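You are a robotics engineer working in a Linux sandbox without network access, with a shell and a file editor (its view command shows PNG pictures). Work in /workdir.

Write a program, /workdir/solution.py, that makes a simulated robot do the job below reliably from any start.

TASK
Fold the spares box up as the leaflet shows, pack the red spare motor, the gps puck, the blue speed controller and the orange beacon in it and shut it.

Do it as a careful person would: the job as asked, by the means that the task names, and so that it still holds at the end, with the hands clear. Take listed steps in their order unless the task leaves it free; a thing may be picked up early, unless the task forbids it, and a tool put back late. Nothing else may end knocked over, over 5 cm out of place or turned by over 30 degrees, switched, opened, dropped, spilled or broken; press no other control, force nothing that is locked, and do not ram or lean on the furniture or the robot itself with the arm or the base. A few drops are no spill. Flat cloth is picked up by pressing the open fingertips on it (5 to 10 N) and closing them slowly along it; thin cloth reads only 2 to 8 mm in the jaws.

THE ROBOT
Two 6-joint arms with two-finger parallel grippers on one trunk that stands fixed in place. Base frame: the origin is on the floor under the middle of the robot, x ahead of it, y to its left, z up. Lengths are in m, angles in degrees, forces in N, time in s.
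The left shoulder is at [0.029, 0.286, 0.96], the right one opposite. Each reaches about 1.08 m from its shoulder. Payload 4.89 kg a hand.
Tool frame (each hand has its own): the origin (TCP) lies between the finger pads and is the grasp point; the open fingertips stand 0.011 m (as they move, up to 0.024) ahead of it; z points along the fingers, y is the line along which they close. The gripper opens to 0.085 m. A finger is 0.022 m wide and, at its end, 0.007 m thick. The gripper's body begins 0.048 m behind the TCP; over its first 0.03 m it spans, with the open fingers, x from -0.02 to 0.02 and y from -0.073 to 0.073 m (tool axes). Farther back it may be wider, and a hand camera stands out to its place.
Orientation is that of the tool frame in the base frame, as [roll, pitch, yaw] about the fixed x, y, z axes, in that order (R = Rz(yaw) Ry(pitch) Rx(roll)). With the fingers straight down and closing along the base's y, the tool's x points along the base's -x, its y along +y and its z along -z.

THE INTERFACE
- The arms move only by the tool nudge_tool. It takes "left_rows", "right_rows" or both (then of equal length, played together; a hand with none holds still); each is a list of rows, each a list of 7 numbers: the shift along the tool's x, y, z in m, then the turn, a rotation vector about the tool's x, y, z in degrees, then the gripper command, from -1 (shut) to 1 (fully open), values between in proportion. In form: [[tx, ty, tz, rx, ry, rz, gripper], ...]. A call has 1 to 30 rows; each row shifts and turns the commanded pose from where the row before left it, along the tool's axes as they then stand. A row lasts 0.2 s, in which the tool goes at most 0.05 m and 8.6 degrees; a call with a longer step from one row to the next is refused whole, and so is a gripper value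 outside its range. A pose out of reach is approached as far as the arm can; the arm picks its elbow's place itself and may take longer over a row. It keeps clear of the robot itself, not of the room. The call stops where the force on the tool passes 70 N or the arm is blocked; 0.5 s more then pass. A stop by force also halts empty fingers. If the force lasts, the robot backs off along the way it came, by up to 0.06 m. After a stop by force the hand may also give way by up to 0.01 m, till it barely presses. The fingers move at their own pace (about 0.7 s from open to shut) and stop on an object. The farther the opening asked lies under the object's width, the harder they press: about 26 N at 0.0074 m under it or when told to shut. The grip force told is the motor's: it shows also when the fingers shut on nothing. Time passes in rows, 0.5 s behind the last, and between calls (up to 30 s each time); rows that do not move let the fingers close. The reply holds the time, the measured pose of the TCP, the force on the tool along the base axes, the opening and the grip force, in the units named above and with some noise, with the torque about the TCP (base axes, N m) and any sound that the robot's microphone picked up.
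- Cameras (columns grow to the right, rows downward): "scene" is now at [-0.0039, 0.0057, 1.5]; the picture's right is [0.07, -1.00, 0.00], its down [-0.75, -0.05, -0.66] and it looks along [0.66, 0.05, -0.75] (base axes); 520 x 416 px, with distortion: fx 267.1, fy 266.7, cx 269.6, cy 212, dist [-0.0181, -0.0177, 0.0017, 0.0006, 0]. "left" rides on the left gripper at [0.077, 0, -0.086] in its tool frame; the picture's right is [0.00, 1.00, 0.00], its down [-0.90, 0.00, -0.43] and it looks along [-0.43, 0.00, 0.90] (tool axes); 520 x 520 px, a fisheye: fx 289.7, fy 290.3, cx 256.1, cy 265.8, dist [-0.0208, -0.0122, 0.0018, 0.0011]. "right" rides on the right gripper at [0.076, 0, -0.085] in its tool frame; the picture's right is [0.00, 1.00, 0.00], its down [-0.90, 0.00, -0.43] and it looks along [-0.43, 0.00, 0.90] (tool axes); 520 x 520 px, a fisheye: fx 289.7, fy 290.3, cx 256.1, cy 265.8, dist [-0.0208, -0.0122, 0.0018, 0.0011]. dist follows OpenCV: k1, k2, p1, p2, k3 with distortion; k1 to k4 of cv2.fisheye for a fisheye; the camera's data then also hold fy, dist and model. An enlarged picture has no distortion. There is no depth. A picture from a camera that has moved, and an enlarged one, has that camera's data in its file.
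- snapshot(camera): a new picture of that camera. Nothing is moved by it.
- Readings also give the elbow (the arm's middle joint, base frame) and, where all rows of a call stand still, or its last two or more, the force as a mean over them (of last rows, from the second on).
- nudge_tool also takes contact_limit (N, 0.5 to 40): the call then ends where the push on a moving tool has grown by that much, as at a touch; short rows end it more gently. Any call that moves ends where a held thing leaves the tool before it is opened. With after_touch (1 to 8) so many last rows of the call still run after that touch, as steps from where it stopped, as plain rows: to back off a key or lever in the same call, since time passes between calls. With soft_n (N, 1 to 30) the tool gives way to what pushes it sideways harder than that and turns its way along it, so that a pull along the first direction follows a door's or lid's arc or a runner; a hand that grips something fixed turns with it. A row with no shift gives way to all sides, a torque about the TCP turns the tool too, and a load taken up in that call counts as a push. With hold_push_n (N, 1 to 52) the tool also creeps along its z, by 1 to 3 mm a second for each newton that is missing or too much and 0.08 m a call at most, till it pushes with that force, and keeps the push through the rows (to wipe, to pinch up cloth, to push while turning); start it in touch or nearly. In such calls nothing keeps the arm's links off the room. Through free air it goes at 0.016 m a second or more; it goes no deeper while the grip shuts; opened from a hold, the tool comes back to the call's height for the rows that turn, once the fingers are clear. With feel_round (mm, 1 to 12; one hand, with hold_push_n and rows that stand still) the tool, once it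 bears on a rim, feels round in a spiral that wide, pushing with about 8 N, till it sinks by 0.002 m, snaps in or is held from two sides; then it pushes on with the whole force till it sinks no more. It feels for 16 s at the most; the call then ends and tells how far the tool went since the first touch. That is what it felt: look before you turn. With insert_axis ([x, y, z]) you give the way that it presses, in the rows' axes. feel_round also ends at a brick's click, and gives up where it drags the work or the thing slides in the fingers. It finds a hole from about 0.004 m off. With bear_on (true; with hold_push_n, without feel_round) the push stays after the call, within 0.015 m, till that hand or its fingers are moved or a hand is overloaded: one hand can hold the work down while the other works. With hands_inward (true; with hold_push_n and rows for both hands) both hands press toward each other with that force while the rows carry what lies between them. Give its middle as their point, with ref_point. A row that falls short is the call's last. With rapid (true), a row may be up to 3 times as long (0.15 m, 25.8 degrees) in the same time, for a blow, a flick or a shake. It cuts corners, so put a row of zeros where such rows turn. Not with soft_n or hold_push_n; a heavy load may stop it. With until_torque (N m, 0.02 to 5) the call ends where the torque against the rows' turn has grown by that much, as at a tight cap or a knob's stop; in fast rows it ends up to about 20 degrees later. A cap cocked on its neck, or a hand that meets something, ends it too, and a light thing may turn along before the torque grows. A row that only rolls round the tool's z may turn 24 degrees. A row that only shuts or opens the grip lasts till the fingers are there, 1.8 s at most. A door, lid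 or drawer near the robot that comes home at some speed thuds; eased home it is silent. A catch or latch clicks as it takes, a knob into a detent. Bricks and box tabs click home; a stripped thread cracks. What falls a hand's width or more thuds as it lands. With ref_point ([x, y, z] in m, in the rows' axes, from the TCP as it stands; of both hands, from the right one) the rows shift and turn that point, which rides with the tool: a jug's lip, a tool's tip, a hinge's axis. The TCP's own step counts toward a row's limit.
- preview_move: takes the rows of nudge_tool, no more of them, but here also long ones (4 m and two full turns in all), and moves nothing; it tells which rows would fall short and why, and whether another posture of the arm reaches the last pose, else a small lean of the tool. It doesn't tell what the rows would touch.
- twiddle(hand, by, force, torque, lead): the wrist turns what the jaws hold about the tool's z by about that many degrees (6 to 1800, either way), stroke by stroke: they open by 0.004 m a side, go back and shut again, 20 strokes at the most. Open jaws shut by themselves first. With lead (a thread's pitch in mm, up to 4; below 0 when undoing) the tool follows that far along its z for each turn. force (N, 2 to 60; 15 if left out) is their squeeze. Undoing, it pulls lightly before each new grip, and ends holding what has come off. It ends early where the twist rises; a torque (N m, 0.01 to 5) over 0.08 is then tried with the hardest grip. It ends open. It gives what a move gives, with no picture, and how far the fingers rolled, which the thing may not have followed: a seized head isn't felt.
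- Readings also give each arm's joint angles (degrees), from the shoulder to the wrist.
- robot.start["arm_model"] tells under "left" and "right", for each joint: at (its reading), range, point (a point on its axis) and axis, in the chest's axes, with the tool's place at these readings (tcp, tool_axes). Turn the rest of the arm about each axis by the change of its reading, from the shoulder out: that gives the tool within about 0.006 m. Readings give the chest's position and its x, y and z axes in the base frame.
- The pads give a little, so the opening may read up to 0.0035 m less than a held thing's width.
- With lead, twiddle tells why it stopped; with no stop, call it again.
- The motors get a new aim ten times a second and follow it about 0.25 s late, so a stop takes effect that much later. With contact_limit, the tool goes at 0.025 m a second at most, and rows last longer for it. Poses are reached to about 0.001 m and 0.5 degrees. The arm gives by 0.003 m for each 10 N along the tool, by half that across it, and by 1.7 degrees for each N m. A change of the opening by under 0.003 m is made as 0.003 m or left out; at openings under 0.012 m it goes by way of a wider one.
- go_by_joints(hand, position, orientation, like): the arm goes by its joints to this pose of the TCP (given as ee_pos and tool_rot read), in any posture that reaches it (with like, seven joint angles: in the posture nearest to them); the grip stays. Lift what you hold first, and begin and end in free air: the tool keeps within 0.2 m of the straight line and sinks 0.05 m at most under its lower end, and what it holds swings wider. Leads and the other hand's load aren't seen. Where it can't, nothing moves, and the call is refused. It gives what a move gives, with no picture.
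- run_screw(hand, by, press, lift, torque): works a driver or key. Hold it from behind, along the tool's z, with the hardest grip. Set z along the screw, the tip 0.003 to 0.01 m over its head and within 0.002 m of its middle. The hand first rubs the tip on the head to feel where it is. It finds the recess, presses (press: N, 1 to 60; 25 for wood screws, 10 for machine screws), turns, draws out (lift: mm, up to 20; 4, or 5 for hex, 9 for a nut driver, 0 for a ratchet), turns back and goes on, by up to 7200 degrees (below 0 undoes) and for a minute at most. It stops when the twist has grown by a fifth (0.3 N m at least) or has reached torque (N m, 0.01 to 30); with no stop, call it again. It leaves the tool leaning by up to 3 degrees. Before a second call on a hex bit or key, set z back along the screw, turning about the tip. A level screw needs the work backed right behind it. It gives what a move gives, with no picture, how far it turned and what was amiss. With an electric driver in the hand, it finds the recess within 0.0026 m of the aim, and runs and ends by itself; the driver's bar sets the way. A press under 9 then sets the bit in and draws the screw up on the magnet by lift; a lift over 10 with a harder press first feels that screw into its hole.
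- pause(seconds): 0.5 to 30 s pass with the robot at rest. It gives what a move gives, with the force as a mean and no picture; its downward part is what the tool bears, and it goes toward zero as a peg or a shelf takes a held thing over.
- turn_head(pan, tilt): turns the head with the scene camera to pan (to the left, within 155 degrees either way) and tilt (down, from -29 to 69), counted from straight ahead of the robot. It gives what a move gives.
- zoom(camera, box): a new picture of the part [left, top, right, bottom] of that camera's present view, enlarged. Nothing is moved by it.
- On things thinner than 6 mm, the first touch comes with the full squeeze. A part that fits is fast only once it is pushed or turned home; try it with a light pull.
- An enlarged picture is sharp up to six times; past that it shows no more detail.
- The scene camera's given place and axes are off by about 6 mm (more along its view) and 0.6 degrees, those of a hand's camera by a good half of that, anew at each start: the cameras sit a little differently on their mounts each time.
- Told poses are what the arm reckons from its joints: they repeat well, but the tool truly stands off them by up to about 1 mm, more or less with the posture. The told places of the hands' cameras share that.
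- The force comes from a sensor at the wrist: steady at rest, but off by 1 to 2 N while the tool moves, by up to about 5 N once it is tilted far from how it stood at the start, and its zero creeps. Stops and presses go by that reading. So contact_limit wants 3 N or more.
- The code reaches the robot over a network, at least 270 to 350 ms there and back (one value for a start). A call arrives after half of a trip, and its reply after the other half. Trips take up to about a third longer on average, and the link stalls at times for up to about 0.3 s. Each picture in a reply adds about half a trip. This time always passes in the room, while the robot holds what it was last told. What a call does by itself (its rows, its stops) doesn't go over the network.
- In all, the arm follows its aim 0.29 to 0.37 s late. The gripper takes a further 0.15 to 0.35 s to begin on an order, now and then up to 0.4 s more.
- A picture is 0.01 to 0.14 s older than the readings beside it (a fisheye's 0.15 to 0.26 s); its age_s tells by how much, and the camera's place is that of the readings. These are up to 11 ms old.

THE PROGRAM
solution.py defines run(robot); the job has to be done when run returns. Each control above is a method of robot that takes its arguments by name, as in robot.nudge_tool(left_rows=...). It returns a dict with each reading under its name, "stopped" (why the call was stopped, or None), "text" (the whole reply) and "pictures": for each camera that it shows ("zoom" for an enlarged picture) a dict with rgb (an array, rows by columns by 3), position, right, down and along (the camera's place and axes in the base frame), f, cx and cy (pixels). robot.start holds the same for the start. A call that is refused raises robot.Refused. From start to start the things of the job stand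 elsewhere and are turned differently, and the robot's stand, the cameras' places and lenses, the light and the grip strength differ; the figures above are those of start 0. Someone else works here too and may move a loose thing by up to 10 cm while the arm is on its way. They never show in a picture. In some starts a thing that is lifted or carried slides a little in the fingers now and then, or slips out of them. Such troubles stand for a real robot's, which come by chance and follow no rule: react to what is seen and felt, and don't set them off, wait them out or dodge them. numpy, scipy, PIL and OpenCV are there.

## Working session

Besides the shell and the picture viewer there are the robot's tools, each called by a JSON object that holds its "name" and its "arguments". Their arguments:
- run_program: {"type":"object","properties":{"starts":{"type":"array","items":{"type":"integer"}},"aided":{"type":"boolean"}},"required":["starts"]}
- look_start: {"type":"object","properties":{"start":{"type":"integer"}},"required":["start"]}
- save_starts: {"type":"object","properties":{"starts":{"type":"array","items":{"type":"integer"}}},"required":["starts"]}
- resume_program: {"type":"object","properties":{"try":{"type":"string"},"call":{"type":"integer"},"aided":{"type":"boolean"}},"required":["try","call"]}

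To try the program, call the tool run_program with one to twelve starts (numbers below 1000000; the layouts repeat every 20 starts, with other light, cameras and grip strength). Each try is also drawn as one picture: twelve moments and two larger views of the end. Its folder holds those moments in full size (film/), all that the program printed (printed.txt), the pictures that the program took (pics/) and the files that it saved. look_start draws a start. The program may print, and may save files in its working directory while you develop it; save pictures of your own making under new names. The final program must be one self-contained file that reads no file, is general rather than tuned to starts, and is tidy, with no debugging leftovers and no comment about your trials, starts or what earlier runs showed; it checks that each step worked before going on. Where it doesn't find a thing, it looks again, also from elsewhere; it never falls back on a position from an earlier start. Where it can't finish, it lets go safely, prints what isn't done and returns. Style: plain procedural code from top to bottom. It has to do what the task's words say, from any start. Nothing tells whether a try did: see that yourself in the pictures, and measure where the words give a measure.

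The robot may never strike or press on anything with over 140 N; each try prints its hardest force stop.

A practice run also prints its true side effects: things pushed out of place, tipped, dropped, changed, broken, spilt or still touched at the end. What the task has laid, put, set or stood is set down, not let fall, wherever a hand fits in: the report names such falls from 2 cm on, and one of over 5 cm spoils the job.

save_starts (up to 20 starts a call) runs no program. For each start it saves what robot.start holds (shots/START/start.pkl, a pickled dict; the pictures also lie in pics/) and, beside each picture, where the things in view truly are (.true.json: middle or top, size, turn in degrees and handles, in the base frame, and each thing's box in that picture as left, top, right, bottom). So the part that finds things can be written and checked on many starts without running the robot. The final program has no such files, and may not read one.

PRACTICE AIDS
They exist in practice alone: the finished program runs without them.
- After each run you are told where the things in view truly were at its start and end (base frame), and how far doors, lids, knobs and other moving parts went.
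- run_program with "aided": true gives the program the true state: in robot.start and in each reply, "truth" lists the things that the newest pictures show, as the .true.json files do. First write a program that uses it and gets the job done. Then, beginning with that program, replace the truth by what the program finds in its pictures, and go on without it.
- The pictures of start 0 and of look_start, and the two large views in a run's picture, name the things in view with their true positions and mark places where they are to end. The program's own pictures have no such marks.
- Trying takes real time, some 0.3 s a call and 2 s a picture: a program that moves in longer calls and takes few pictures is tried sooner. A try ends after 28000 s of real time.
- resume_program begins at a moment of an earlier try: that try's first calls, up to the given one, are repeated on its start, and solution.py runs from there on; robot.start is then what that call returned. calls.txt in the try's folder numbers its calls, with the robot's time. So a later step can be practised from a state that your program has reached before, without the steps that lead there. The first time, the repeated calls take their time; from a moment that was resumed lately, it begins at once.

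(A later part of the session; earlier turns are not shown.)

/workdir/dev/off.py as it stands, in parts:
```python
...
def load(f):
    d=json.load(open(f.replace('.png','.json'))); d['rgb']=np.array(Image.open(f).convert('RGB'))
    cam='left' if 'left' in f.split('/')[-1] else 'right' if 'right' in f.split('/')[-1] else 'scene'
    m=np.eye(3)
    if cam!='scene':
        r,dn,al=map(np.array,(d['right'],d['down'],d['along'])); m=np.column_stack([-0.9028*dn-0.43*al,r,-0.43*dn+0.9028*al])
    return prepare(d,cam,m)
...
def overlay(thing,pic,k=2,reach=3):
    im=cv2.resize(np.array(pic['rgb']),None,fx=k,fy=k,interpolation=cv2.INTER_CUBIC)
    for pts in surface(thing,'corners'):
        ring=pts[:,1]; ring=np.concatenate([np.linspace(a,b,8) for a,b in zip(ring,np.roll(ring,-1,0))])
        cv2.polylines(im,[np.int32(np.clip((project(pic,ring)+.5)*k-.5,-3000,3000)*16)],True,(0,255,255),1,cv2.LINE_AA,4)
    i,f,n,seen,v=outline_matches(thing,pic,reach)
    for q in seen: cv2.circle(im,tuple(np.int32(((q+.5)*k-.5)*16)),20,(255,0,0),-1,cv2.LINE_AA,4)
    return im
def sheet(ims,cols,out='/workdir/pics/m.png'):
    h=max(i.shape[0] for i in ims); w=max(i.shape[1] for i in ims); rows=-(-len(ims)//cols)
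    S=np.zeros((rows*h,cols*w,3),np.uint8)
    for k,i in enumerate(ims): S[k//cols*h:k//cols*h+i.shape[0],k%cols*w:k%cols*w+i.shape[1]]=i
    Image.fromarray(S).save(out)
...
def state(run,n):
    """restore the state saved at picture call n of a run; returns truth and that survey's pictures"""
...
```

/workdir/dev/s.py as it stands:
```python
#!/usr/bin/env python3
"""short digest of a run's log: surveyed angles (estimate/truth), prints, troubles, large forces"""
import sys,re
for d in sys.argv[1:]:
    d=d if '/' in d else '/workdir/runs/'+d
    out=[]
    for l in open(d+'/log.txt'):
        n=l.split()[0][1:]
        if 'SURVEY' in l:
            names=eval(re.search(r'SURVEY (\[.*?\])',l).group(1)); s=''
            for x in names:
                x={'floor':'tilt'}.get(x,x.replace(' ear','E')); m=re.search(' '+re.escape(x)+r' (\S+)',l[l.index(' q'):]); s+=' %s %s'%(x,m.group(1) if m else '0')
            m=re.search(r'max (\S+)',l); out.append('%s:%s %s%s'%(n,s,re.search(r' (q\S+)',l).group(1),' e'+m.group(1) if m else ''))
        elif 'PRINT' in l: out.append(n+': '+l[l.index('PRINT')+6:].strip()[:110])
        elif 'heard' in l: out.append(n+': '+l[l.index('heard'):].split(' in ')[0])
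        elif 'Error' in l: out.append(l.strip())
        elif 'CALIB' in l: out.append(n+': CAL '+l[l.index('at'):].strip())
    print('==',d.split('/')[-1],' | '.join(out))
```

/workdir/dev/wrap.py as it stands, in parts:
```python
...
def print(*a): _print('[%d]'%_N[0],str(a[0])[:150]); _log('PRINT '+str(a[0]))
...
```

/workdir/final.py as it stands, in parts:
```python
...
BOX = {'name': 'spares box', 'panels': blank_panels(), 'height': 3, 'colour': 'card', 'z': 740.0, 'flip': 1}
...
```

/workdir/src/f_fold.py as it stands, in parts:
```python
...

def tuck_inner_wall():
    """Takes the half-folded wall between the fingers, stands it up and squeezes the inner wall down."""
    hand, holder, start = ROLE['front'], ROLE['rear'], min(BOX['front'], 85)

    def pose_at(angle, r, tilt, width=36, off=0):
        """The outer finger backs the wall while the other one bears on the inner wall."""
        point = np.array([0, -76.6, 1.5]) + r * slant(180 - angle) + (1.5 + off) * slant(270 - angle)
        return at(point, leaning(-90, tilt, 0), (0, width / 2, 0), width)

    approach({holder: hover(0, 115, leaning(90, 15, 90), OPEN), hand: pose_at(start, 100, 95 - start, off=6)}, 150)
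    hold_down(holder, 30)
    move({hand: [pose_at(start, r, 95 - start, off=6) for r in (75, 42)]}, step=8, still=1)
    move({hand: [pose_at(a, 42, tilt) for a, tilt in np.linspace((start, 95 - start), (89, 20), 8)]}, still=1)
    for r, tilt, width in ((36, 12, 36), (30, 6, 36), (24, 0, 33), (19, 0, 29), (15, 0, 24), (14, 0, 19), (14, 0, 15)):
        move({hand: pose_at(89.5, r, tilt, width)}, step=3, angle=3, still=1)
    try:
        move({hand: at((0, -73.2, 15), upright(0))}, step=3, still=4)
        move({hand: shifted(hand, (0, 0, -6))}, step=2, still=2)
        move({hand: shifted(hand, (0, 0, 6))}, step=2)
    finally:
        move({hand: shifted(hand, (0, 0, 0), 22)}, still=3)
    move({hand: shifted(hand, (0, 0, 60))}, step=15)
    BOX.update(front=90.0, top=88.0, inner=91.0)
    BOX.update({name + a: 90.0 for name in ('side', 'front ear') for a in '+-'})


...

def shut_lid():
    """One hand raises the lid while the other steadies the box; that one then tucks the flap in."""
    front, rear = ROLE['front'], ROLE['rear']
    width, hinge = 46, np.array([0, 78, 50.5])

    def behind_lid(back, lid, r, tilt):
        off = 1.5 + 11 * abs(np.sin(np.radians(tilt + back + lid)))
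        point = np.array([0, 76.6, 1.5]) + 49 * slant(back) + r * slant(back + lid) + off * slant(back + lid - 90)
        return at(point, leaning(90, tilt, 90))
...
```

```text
truly, at the start (base frame, m): spares box middle [0.47, -0.013, 0.741], turned 156.0 degrees; red spare motor middle [0.388, -0.366, 0.751], turned -54.0 degrees; spares box inside top [0.469, -0.014, 0.743], turned 156.0 degrees; gps puck middle [0.576, -0.315, 0.749], turned 17.0 degrees; blue speed controller middle [0.61, 0.181, 0.748], turned 76.0 degrees; orange beacon middle [0.388, 0.194, 0.749], turned -146.0 degrees; spares box inner wall middle [0.533, 0.13, 0.741], turned to -0.0 degrees (shut 90.0, open 0.0); spares box wall top middle [0.522, 0.105, 0.741], turned to -0.0 degrees (shut 90.0, open 0.0); spares box front wall middle [0.511, 0.08, 0.741], turned to -0.0 degrees (shut 90.0, open 0.0); spares box left front ear middle [0.617, 0.034, 0.741], turned to -0.0 degrees (shut 90.0, open 0.0); spares box right front ear middle [0.405, 0.128, 0.741], turned to -0.0 degrees (shut 90.0, open 0.0); spares box left side middle [0.576, -0.06, 0.741], turned to 0.0 degrees (shut 90.0, open 0.0); spares box right side middle [0.363, 0.034, 0.741], turned to 0.0 degrees (shut 90.0, open 0.0); spares box left lid wing middle [0.485, -0.239, 0.741], turned to 0.0 degrees (shut 90.0, open 0.0); spares box back wall middle [0.429, -0.105, 0.741], turned to -0.0 degrees (shut 90.0, open 0.0); box leaflet middle [0.832, -0.084, 0.873], turned -77.0 degrees
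truly, at the end (base frame, m): spares box middle [0.511, 0.05, 0.741], turned 179.0 degrees; orange push-on propeller middle [0.507, 0.575, 0.761], turned 0.0 degrees; green push-on propeller middle [0.557, 0.575, 0.761], turned 0.0 degrees; green push-on propeller middle [0.607, 0.575, 0.761], turned 0.0 degrees; spares box wall top middle [0.512, 0.123, 0.79], turned to 94.8 degrees (shut 90.0, open 0.0); orange push-on propeller middle [0.657, 0.575, 0.761], turned 0.0 degrees; spares box front wall middle [0.512, 0.127, 0.766], turned to 89.4 degrees (shut 90.0, open 0.0); propeller board middle [0.647, 0.575, 0.754], turned -90.0 degrees; spares box inner wall middle [0.512, 0.12, 0.766], turned to 84.3 degrees (shut 90.0, open 0.0); gold thumb nut middle [0.712, 0.515, 0.759], turned 90.0 degrees; spares box lid flap middle [0.512, 0.115, 0.769], turned to 86.6 degrees (shut 90.0, open 0.0); gps mast middle [0.777, 0.517, 0.79], turned 90.0 degrees; gold thumb nut middle [0.712, 0.573, 0.759], turned 90.0 degrees; spares box lid middle [0.511, 0.043, 0.79], turned to 93.0 degrees (shut 90.0, open 0.0); spares box right side middle [0.419, 0.051, 0.766], turned to 89.8 degrees (shut 90.0, open 0.0); spares box right lid wing middle [0.427, 0.047, 0.771], turned to 99.4 degrees (shut 90.0, open 0.0)
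truly, parts that move: spares box inner wall turns from 90 (shut) to 0 (open) degrees: -0 at the start, -0 to 108.5 on the way, 84.3 at the end; spares box wall top turns from 90 (shut) to 0 (open) degrees: -0 at the start, -0 to 99 on the way, 94.8 at the end; spares box front wall turns from 90 (shut) to 0 (open) degrees: -0 at the start, -0.1 to 90.7 on the way, 89.4 at the end; spares box left front ear turns from 90 (shut) to 0 (open) degrees: -0 at the start, -27.5 to 149.8 on the way, 89.6 at the end; spares box right front ear turns from 90 (shut) to 0 (open) degrees: -0 at the start, -27.9 to 151.1 on the way, 89.6 at the end; spares box left side turns from 90 (shut) to 0 (open) degrees: 0 at the start, 0 to 146 on the way, 89.8 at the end; spares box right side turns from 90 (shut) to 0 (open) degrees: 0 at the start, 0 to 146.7 on the way, 89.8 at the end; spares box left lid wing turns from 90 (shut) to 0 (open) degrees: 0 at the start, 0 to 170.5 on the way, 100.8 at the end
[222] It did not work to tuck the inner wall in.
[252] It did not work to tuck the inner wall in.
[386] While packing: the grip missed the red spare motor.
[469] It did not work to shut the lid.
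end t 1098.5

start 0: the program ran to its end; ended at 502 s after 229 calls; force stops 0; side effects: none; picture: runs/042_start0/film.png
truly, at the start (base frame, m): spares box middle [0.698, -0.055, 0.741], turned 5.0 degrees; red spare motor middle [0.729, -0.283, 0.751], turned 52.0 degrees; spares box inside top [0.698, -0.053, 0.743], turned 5.0 degrees; gps puck middle [0.532, -0.303, 0.749], turned 104.0 degrees; blue speed controller middle [0.825, 0.25, 0.748], turned 11.0 degrees; orange beacon middle [0.528, 0.295, 0.749], turned 56.0 degrees; spares box left lid wing middle [0.577, 0.136, 0.741], turned to 0.0 degrees (shut 90.0, open 0.0); spares box left back ear middle [0.575, 0.036, 0.741], turned to 0.0 degrees (shut 90.0, open 0.0); spares box lid middle [0.683, 0.142, 0.741], turned to 0.0 degrees (shut 90.0, open 0.0); spares box lid flap middle [0.675, 0.233, 0.741], turned to 0.0 degrees (shut 90.0, open 0.0); spares box inner wall middle [0.711, -0.211, 0.741], turned to 0.0 degrees (shut 90.0, open 0.0); spares box back wall middle [0.69, 0.046, 0.741], turned to -0.0 degrees (shut 90.0, open 0.0); spares box wall top middle [0.709, -0.184, 0.741], turned to -0.0 degrees (shut 90.0, open 0.0); spares box front wall middle [0.706, -0.156, 0.741], turned to -0.0 degrees (shut 90.0, open 0.0); spares box left side middle [0.583, -0.064, 0.741], turned to 0.0 degrees (shut 90.0, open 0.0); spares box left front ear middle [0.591, -0.166, 0.741], turned to -0.0 degrees (shut 90.0, open 0.0)
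truly, at the end (base frame, m): spares box middle [0.573, -0.068, 0.741], turned 0.0 degrees; red spare motor middle [0.729, -0.283, 0.751], turned 52.0 degrees; spares box inside top [0.573, -0.066, 0.743], turned 0.0 degrees; gps puck middle [0.532, -0.303, 0.749], turned 104.0 degrees; blue speed controller middle [0.722, 0.314, 0.748], turned 11.0 degrees; orange beacon middle [0.514, 0.297, 0.749], turned 55.0 degrees; spares box inner wall middle [0.573, -0.159, 0.806], turned to 17.4 degrees (shut 90.0, open 0.0); spares box wall top middle [0.573, -0.174, 0.783], turned to 55.6 degrees (shut 90.0, open 0.0); spares box lid flap middle [0.575, 0.221, 0.742], turned to 0.1 degrees (shut 90.0, open 0.0); spares box left front ear middle [0.51, -0.142, 0.767], turned to 88.0 degrees (shut 90.0, open 0.0); spares box front wall middle [0.573, -0.16, 0.761], turned to 51.6 degrees (shut 90.0, open 0.0); spares box left lid wing middle [0.469, 0.133, 0.742], turned to 0.1 degrees (shut 90.0, open 0.0); spares box right front ear middle [0.637, -0.143, 0.768], turned to 87.4 degrees (shut 90.0, open 0.0); spares box lid middle [0.574, 0.129, 0.742], turned to -0.2 degrees (shut 90.0, open 0.0); orange push-on propeller middle [0.607, 0.675, 0.761], turned 0.0 degrees; spares box left side middle [0.481, -0.068, 0.766], turned to 87.1 degrees (shut 90.0, open 0.0)
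truly, parts that move: spares box left lid wing turns from 90 (shut) to 0 (open) degrees: 0 at the start, 0 to 0.2 on the way, 0.1 at the end; spares box left back ear turns from 90 (shut) to 0 (open) degrees: 0 at the start, -27.9 to 149 on the way, 86.6 at the end; spares box lid turns from 90 (shut) to 0 (open) degrees: 0 at the start, -0.2 to 0.9 on the way, -0.2 at the end; spares box lid flap turns from 90 (shut) to 0 (open) degrees: 0 at the start, 0 to 0.1 on the way, 0.1 at the end; spares box inner wall turns from 90 (shut) to 0 (open) degrees: 0 at the start, 0 to 36 on the way, 17.4 at the end; spares box back wall turns from 90 (shut) to 0 (open) degrees: -0 at the start, -0.7 to 0.2 on the way, 0.1 at the end; spares box wall top turns from 90 (shut) to 0 (open) degrees: -0 at the start, -0 to 98.2 on the way, 55.6 at the end; spares box front wall turns from 90 (shut) to 0 (open) degrees: -0 at the start, -0.1 to 90.9 on the way, 51.6 at the end
[159] It did not work to fold the front wall.
[182] It did not work to fold the front wall.
[205] It did not work to fold the front wall.
[228] It did not work to fold the front wall.
[228] Stopped: could not fold the front wall. Not done: fold the tray, fold the lid, pack the spares, shut the box.
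end t 501.7
```

```bash
cd /workdir && python3 dev/s.py 042_start8 042_start16 042_start18 042_start11 | sed 's/.*backE- [0-9]*\/[0-9]* q[0-9.]* e[0-9.]*//' | cut -c1-900; grep "tuck_inner" runs/042_start16/log.txt | cut -c1-190 | sed 's/<insist:[0-9]*//; s/tuck_inner_wall//'
```

```text
 | 166: front 55/51 top 19/44 inner 56/33 q0.79 e2.2 | 190: front 53/52 q0.84 e2.3 | 190: It did not work to tuck the inner wall in. | 220: front 53/52 q0.84 e2.6 | 220: It did not work to tuck the inner wall in. | 250: front 53/52 q0.84 e2.5 | 250: It did not work to tuck the inner wall in. | 279: front 53/52 q0.83 e2.8 | 279: It did not work to tuck the inner wall in. | 279: Stopped: could not tuck the inner wall in. Not done: fold the tray, fold the lid, pack the spares, shut the bo
 | 147: front 53/52 top 36/57 inner 43/19 q0.80 e1.0 | 173: front 54/52 q0.84 e1.0 | 173: It did not work to tuck the inner wall in. | 203: front 90/90 q0.99 e0.6 | 207: heard: click, click | 212: front 91/89 q0.98 e0.7 | 229: tilt 40/39 q0.97 e0.8 | 247: tilt 39/39 wing- 103/102 q0.96 e1.0 | 266: tilt 40/39 wing+ 103/101 q0.96 e0.7 | 284: tilt 39/39 flap 57/? q0.96 e1.0 | 296: tilt 1/0 back 42/? q0.97 e1.1 | 382: back 87/? lid 95/93 q1.00 e1.1
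 | 197: front 53/52 top 36/57 inner 44/20 q0.80 e1.0 | 222: front 54/52 q0.84 e1.4 | 222: It did not work to tuck the inner wall in. | 252: front 54/52 q0.84 e1.7 | 252: It did not work to tuck the inner wall in. | 281: front 90/90 q0.98 e0.7 | 285: heard: click, click | 290: front 90/89 q0.97 e0.7 | 307: tilt 39/39 q0.97 e1.2 | 325: tilt 39/39 wing- 103/102 q0.98 e0.8 | 345: tilt 39/39 wing+ 104/100 q0.97 e1.0 | 363: tilt 39/39 flap 57/? q0.98 e1.1 | 375: tilt 1/0 back 42/? q0.96 e1.6 | 386: While packing: the grip missed the red spare motor. | 469: back 86/? lid 107/86 q0.96 e3.3 | 469: It did not work to shut the lid. | 490: back 86/? lid 95/93 q1.00 e0.8
 | 144: front 53/52 top 58/57 inner 17/18 q0.83 e1.4 | 144: It did not work to fold the front wall. | 167: front 53/52 top 60/57 inner 14/18 q0.82 e0.9 | 167: It did not work to fold the front wall. | 190: front 53/52 top 58/57 inner 16/18 q0.83 e1.6 | 190: It did not work to fold the front wall. | 213: front 53/52 top 58/57 inner 17/18 q0.84 e1.6 | 213: It did not work to fold the front wall. | 213: Stopped: could not fold the front wall. Not done: fold the tray, fold the lid, pack the spares, shut the box.
[150 332] approach:671<:1073 |l -0.2,-129.0,88.8 e -0.2,0.0,-0.4 F 0.3,-0.6,0.8 w36 |r 1.0,104.3,14.4 e 1.0,-0.1,-0.4 F 1.0,-0.2,0.9 w85
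[151 334] hold_down:556<:1074 |r 0.7,104.6,6.4 e 0.7,0.2,0.0 F 1.4,0.1,2.0 w85 True
[152 336] hold_down:560<:1074 |r 0.6,104.6,5.7 e 0.6,1.6,9.3 F 6.7,4.1,24.2 w86
[153 338] hold_down:561<:1074 |r 0.5,104.6,5.6 e 0.5,1.6,9.2 F 7.7,4.7,28.6 w86
[154 341] :1075 |l 0.4,-94.1,43.6 e 0.4,0.2,0.9 F -0.8,-1.1,2.4 w36 |r F 7.7,4.5,29.0
[155 344] :1076 |l 0.3,-61.9,50.7 e 0.5,-0.0,1.1 F -2.2,-3.0,0.7 w36 |r F 7.2,4.3,28.9
[156 345] :1078 |l 0.2,-60.5,42.8 e 0.1,0.2,1.6 F 1.5,-1.0,2.1 w36 |r F 6.7,4.4,29.0
[157 347] :1078 |l 0.5,-60.2,34.0 e 0.5,0.1,0.6 F 0.3,-0.5,2.6 w36 |r F 6.8,4.5,28.7
[158 349] :1078 |l 0.2,-61.6,28.0 e 0.3,0.2,2.5 F -0.7,-1.2,4.9 w32 |r F 6.5,3.9,28.5
[159 351] :1078 |l 0.2,-62.9,24.0 e 0.2,0.8,3.6 F -0.1,-2.2,8.0 w30 |r F 6.4,4.1,28.8
[161 355] :1078 |l 0.3,-66.1,17.5 e 0.3,0.2,1.0 F 1.3,1.0,3.6 w24 |r F 6.2,4.1,28.5
[162 357] :1078 |l 0.1,-67.8,17.0 e 0.1,0.8,1.5 F 2.2,3.1,4.4 w22 |r F 6.1,3.8,28.1
[163 359] :1078 |l -0.4,-68.4,17.0 e -0.4,2.0,1.5 F 0.1,5.7,4.6 w21 |r F 5.5,3.0,28.8
[164 362] :1080 |l -0.2,-69.9,17.5 e -0.1,2.9,2.5 F -0.6,10.4,3.6 w19 |r F 5.0,0.8,28.1
[165 364] :1081 |l -0.2,-70.1,17.5 e -0.1,2.8,8.5 F 3.8,6.3,20.6 w19 |r F 4.1,1.0,29.8
[166 365] :1082 |l -0.2,-70.5,17.5 e -0.1,2.4,2.5 F 0.8,7.4,6.5 w18 |r F 4.8,1.0,30.6
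[167 368] :1084 |l 0.0,-70.2,17.2 e 0.1,2.7,2.2 F 0.6,1.4,1.3 w22 |r F 4.9,1.2,30.5
[168 369] :1085 |l 1.1,-68.9,70.7 e 1.1,4.4,-4.3 F -0.7,14.6,-10.8 w24 |r F 4.1,-7.2,27.7
[180 389] approach:671<:1073 |l 0.0,-127.9,90.0 e 0.1,0.2,0.4 F -0.4,-0.3,0.8 w36 |r 0.0,103.8,14.8 e -0.0,-0.6,-0.0 F 1.2,0.3,0.8 w85
[181 391] hold_down:556<:1074 |r 0.3,103.8,6.7 e 0.3,-0.6,0.0 F 1.5,-0.5,1.9 w85 True
[182 393] hold_down:560<:1074 |r -0.1,103.6,5.7 e -0.1,0.6,9.0 F 3.8,3.1,22.6 w86
[183 395] hold_down:561<:1074 |r -0.1,103.6,5.6 e -0.1,0.6,8.9 F 5.1,3.8,29.0 w86
[184 398] :1075 |l 0.4,-93.4,44.2 e 0.4,0.4,1.4 F 0.8,-0.3,1.2 w36 |r F 4.9,3.6,30.4
[185 401] :1076 |l 0.2,-61.8,51.3 e 0.2,0.1,1.7 F 0.5,-3.1,1.0 w36 |r F 4.7,3.2,29.9
[186 402] :1078 |l 0.1,-61.0,43.2 e 0.1,-0.2,2.0 F -0.1,-2.3,2.3 w36 |r F 4.7,3.6,30.4
[187 404] :1078 |l 0.6,-60.7,35.1 e 0.6,-0.3,1.8 F 0.6,-3.2,3.3 w36 |r F 4.7,3.3,29.8
[188 406] :1078 |l 0.2,-61.1,28.1 e 0.2,0.6,2.6 F -1.2,-2.5,4.2 w33 |r F 4.7,3.3,30.4
[189 408] :1078 |l 0.5,-63.8,22.8 e 0.6,-0.0,2.4 F -0.8,-1.0,3.5 w29 |r F 4.9,3.2,30.0
[191 411] :1078 |l -0.0,-66.3,18.3 e -0.1,0.0,1.8 F 1.0,-1.9,3.7 w24 |r F 4.5,3.3,29.9
[193 415] :1078 |l -0.1,-68.8,16.5 e -0.1,-0.3,1.0 F -1.4,-1.4,4.6 w20 |r F 4.1,3.3,30.1
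[194 416] :1078 |l -0.1,-69.1,16.4 e -0.1,1.4,0.9 F -1.0,1.4,6.5 w19 |r F 4.4,3.0,29.9
[195 419] :1080 |l -0.3,-71.2,17.2 e -0.2,1.7,2.2 F -0.4,4.5,6.2 w14 |r F 4.0,2.6,29.8
[196 421] :1081 |l -0.3,-71.9,17.2 e -0.2,1.2,8.2 F 3.4,0.3,21.5 w12 |r F 3.1,2.5,29.2
[197 423] :1082 |l -0.2,-73.3,16.7 e -0.1,0.0,1.7 F -0.1,-2.0,5.5 w9 |r F 3.9,2.8,30.1
[198 426] :1084 |l 0.2,-73.4,17.2 e 0.3,-0.1,2.2 F -1.0,0.5,-0.1 w22 |r F 3.9,2.6,29.9
[199 428] :1085 |l 0.1,-72.7,74.4 e 0.2,0.6,-0.6 F -0.7,-0.5,-0.3 w22 |r F 3.8,2.6,29.9
```

```bash
cd /workdir && python3 - <<'EOF'
exec(open('/workdir/dev/off.py').read())
ims=[]
for n in (469,490):
    S=state('042_start18',n); P=[load(S['files'][k]) for k in (n-2,n-1,n)]
    ims+=[cv2.resize(P[0]['rgb'][100:400,100:460],None,fx=1.7,fy=1.7,interpolation=cv2.INTER_CUBIC)]+[cv2.resize(p['rgb'][120:400,110:410],None,fx=1.8,fy=1.8,interpolation=cv2.INTER_CUBIC) for p in P[1:]]
    print({k:t.get('now') for k,t in S['truth'].items() if 'now' in t})
sheet(ims,3)
EOF
grep "shut_lid" runs/042_start18/log.txt | cut -c1-170 | sed 's/<insist:[0-9]*//; s/shut_lid//'
```

```text
{'lid': 85.5, 'lid flap': 91.5, 'wall top': 94.9, 'right lid wing': 99.6, 'left lid wing': 101.0, 'inner wall': 84.3, 'front wall': 89.4, 'right front ear': 89.6, 'left front ear': 89.6, 'right side': 89.8}
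{'wall top': 94.8, 'lid': 93.0, 'lid flap': 86.6, 'inner wall': 84.3, 'front wall': 89.4, 'left front ear': 89.6, 'right front ear': 89.6, 'left lid wing': 100.8, 'right lid wing': 99.4, 'left side': 89.8}
[450 982] approach:671<:1176 |l 0.8,-81.9,59.2 e 0.8,-1.3,-0.3 F 1.8,1.0,1.3 w0 |r 0.3,290.5,70.4 e 0.4,0.4,0.4 F -0.1,0.3,-1.3 w0
[451 984] touch_down:566<:1177 |l 0.9,-82.0,48.0 e 0.9,-1.4,0.0 F 2.4,1.3,2.1 w0 True
[452 986] :1178 |l 0.5,-82.4,47.5 e 0.5,-1.8,2.0 F 2.3,0.4,5.8 w0
[453 992] :1182 |l F 1.0,-0.8,8.1 |r -1.1,13.8,83.5 e -1.0,1.0,-0.3 F 1.4,0.7,0.1 w0
[454 994] :1183 |l 1.1,-141.4,125.8 e 1.0,-0.7,0.4 F 1.2,1.1,1.1 w0
[455 998] :1184 |l 0.4,-47.7,143.9 e 0.4,-1.1,-0.1 F 0.3,1.2,1.1 w46
[456 1001] :1185 |l 1.0,-54.8,97.4 e 1.0,-1.0,0.6 F 0.3,1.3,1.4 w46
[457 1004] :1186 |r -1.1,90.5,38.1 e -1.0,0.6,0.1 F -0.0,0.2,-0.4 w0
[458 1007] :1189 |l 0.2,-38.1,87.4 e 0.2,-1.8,0.5 F 0.8,-2.5,2.4 w46
[459 1010] :1190 |l 0.1,-42.3,71.2 e 0.1,-2.4,6.3 F 4.8,-3.6,17.6 w48
[461 1014] :1191 |l 0.2,-58.9,72.2 e 0.3,1.3,4.6 F 3.1,4.0,12.2 w46
[462 1017] :1192 |l -2.2,-62.8,58.7 e -2.1,1.3,10.2 F 0.1,3.5,24.0 w66
[464 1028] :1194 |l -0.1,-64.3,88.8 e -0.1,-0.3,0.2 F 0.6,0.5,0.8 w46
[465 1030] :1195 |r -0.8,130.3,37.9 e 0.1,-0.1,-0.1 F -0.1,0.2,-0.5 w0
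[472 1043] approach:671<:1176 |l -0.9,-81.0,59.6 e -0.9,-0.4,0.2 F 0.7,0.6,1.3 w0 |r -0.4,290.4,69.8 e -0.3,0.4,-0.2 F -0.1,-0.1,-1.2 w0
[473 1046] touch_down:566<:1177 |l -0.6,-81.4,48.3 e -0.6,-0.8,0.0 F 2.1,1.5,2.0 w0 True
[474 1047] :1178 |l -0.7,-81.5,48.0 e -0.8,-1.0,2.1 F 2.0,0.6,5.7 w0
[475 1053] :1182 |l F 2.2,0.1,5.0 |r -0.2,13.2,83.4 e -0.2,0.5,-0.4 F 0.1,0.3,-2.2 w0
[476 1056] :1183 |l 0.1,-141.4,125.3 e 0.1,-0.8,-0.5 F 1.7,1.7,1.5 w0
[477 1059] :1184 |l -0.1,-46.7,144.2 e -0.1,-0.2,0.2 F 0.5,0.3,1.1 w46
[478 1062] :1185 |l -0.1,-53.7,97.4 e -0.1,-0.0,0.6 F 0.4,1.0,0.7 w46
[479 1065] :1186 |r -0.2,89.9,37.8 e -0.2,0.0,-0.3 F -0.0,0.6,-0.6 w0
[480 1068] :1189 |l -0.2,-37.0,87.0 e -0.2,-0.9,0.1 F 1.1,1.2,1.2 w46
[481 1071] :1190 |l -0.2,-40.7,65.5 e -0.2,-0.7,0.7 F 0.6,0.8,2.0 w46
[482 1073] :1191 |l -0.5,-61.1,67.7 e -0.5,-0.7,0.1 F 0.8,0.6,1.5 w46
[483 1075] :1192 |l -0.6,-64.3,49.3 e -0.6,-0.4,0.7 F 0.7,0.0,2.4 w46
[485 1086] :1194 |l -0.5,-64.6,89.3 e -0.5,-0.7,0.7 F 0.9,0.4,0.3 w46
[486 1088] :1195 |r -0.7,129.9,37.7 e -0.6,0.1,-0.4 F -0.1,-0.0,-0.6 w0
```

View /workdir/pics/m.png

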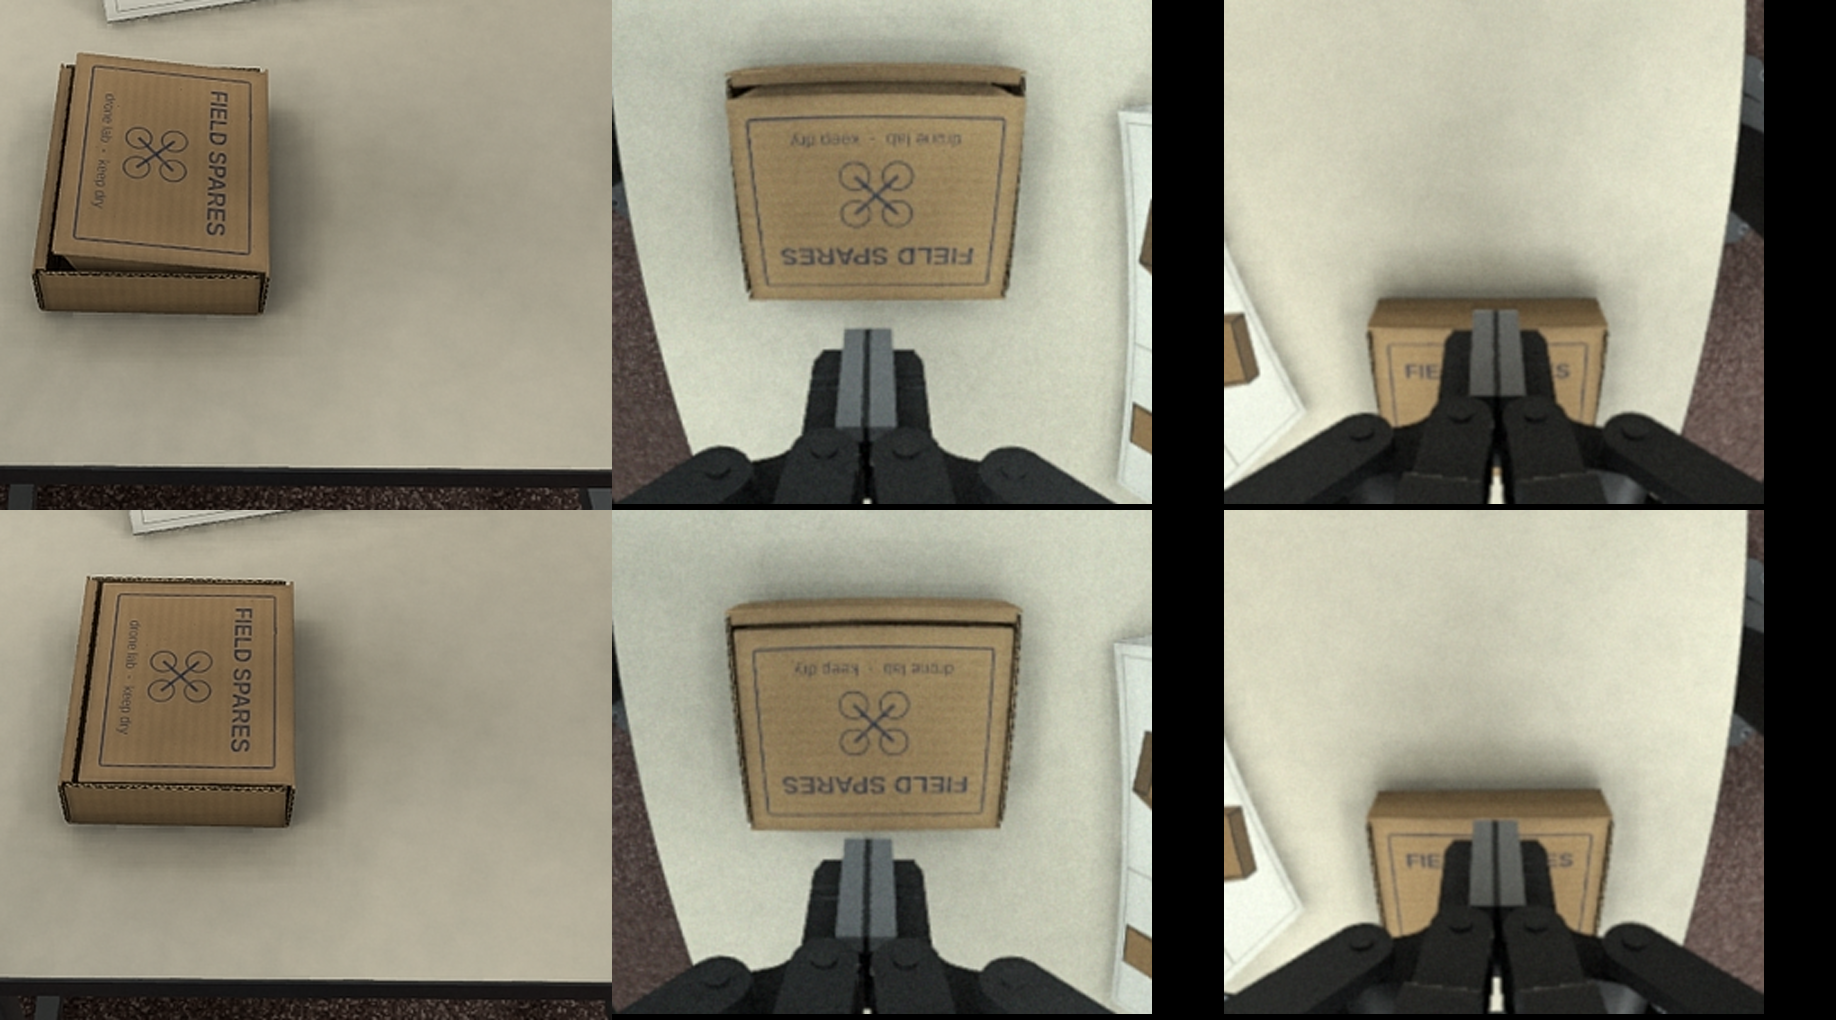

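```bash
cd /workdir && grep -n "SPARE\|locate\|SURVEY" runs/042_start18/log.txt | tail -12 | cut -c1-260; python3 - <<'EOF'
exec(open('/workdir/dev/off.py').read())
S=state('042_start18',449); F=S['files']; ks=[k for k in F if 440<k<452]; print(ks)
ims=[overlay(BOX,load(F[k]),2) for k in ks[-3:]]
sheet([ims[0][150:750,100:900],ims[1][250:850,200:850]],2)
EOF
grep -h "shut_lid:11[89][0-9]" runs/041_start*/log.txt runs/042_start16/log.txt | awk '/shut_lid:11(59|60|61|90|91|92)/' | cut -c1-150 | head -5;  grep -h "shut_lid" runs/041_start1/log.txt | sed -n 9,12p | cut -c1-130
```

```text
420:[433 943] SPARE blue left True at 474,57 err -0.2,-0.3,0.3 true [0.474, 0.057, 0.751] tilt 0
421:[433 943] SPARE orange left False true [0.368, 0.22, 0.749] tilt 0
422:[434 943] SPARE orange scene True at 369,219 err 1.4,-0.8,-1.8 true [0.368, 0.22, 0.749] tilt 0
424:[436 950] SPARE orange left True at 367,218 err -0.7,-1.6,0.5 true [0.368, 0.22, 0.749] tilt 0
434:[447 975] SPARE red left True at 470,-8 err -2.0,-2.7,-0.0 true [0.472, -0.005, 0.754] tilt 0
435:[447 975] SPARE white left True at 537,1 err -0.8,-1.1,0.0 true [0.538, 0.002, 0.752] tilt 0
436:[447 975] SPARE blue left True at 474,57 err -0.4,-0.1,0.6 true [0.474, 0.057, 0.751] tilt 0
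437:[447 975] SPARE orange left True at 536,56 err -0.6,-2.0,-2.0 true [0.537, 0.058, 0.752] tilt 0
439:[449 979] locate at 509,31,178.9 z740.1 front 90/89 top 88/86 inner 91/93 back 42/? flap 57/56 side+ 90/89 wing+ 104/100 frontE+ 90/90 backE+ 88/? side- 90/? wing- 103/102 frontE- 90/90 backE- 87/? tilt 1/0 ERR 0.6,0.3 max 1.6
456:[469 1035] SURVEY ['back', 'lid'] q0.96 at 511,50,179.1 z740.1 front 90/89 top 88/95 inner 91/84 back 86/? lid 107/86 flap 90/92 side+ 90/90 wing+ 104/100 frontE+ 90/90 backE+ 88/? side- 90/? wing- 103/101 frontE- 90/90 backE- 87/? tilt 1/0 ERR 0.0,1.3 max
459:[471 1040] locate at 511,50,179.2 z740.1 front 90/89 top 88/95 inner 91/84 back 86/? lid 107/86 flap 90/92 side+ 90/? wing+ 104/100 frontE+ 90/90 backE+ 88/? side- 90/90 wing- 103/101 frontE- 90/90 backE- 87/? tilt 1/0 ERR -0.4,1.4 max 3.1
475:[490 1093] SURVEY ['back', 'lid'] q1.00 at 511,50,179.2 z740.1 front 90/89 top 88/95 inner 91/84 back 86/? lid 95/93 flap 90/87 side+ 90/? wing+ 104/99 frontE+ 90/90 backE+ 88/? side- 90/90 wing- 103/101 frontE- 90/90 backE- 87/? tilt 1/0 ERR 0.3,0.4 max 0
[446, 447, 449]
[373 821] shut_lid:1190<insist:1252 |l -0.6,-41.6,65.5 e -0.5,-1.6,0.7 F -0.4,-3.7,1.3 w46 |r F 1.7,4.2,0.1
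[374 823] shut_lid:1191<insist:1252 |l -0.6,-60.9,68.0 e -0.5,-0.7,0.4 F -0.3,0.8,1.2 w46
[375 825] shut_lid:1192<insist:1252 |l -0.7,-64.5,49.5 e -0.6,-0.7,0.9 F -0.5,-1.2,2.1 w46
[328 705] shut_lid:1145<insist:1208 |l F 0.6,4.9,0.3 |r -0.3,-37.4,88.3 e -0.3,-1.2,1.4 F -0.6,-3.9,0.3 w47
[329 707] shut_lid:1146<insist:1208 |l F 0.6,5.0,0.4 |r -0.5,-40.8,65.4 e -0.6,-0.8,0.6 F -1.5,-3.7,-0.2 w47
[330 709] shut_lid:1147<insist:1208 |r -0.3,-59.9,68.1 e -0.3,0.4,0.5 F -1.6,1.3,-0.5 w46
[331 712] shut_lid:1148<insist:1208 |r -0.5,-64.1,52.1 e -0.5,-0.1,3.5 F -0.8,0.3,7.1 w47
```

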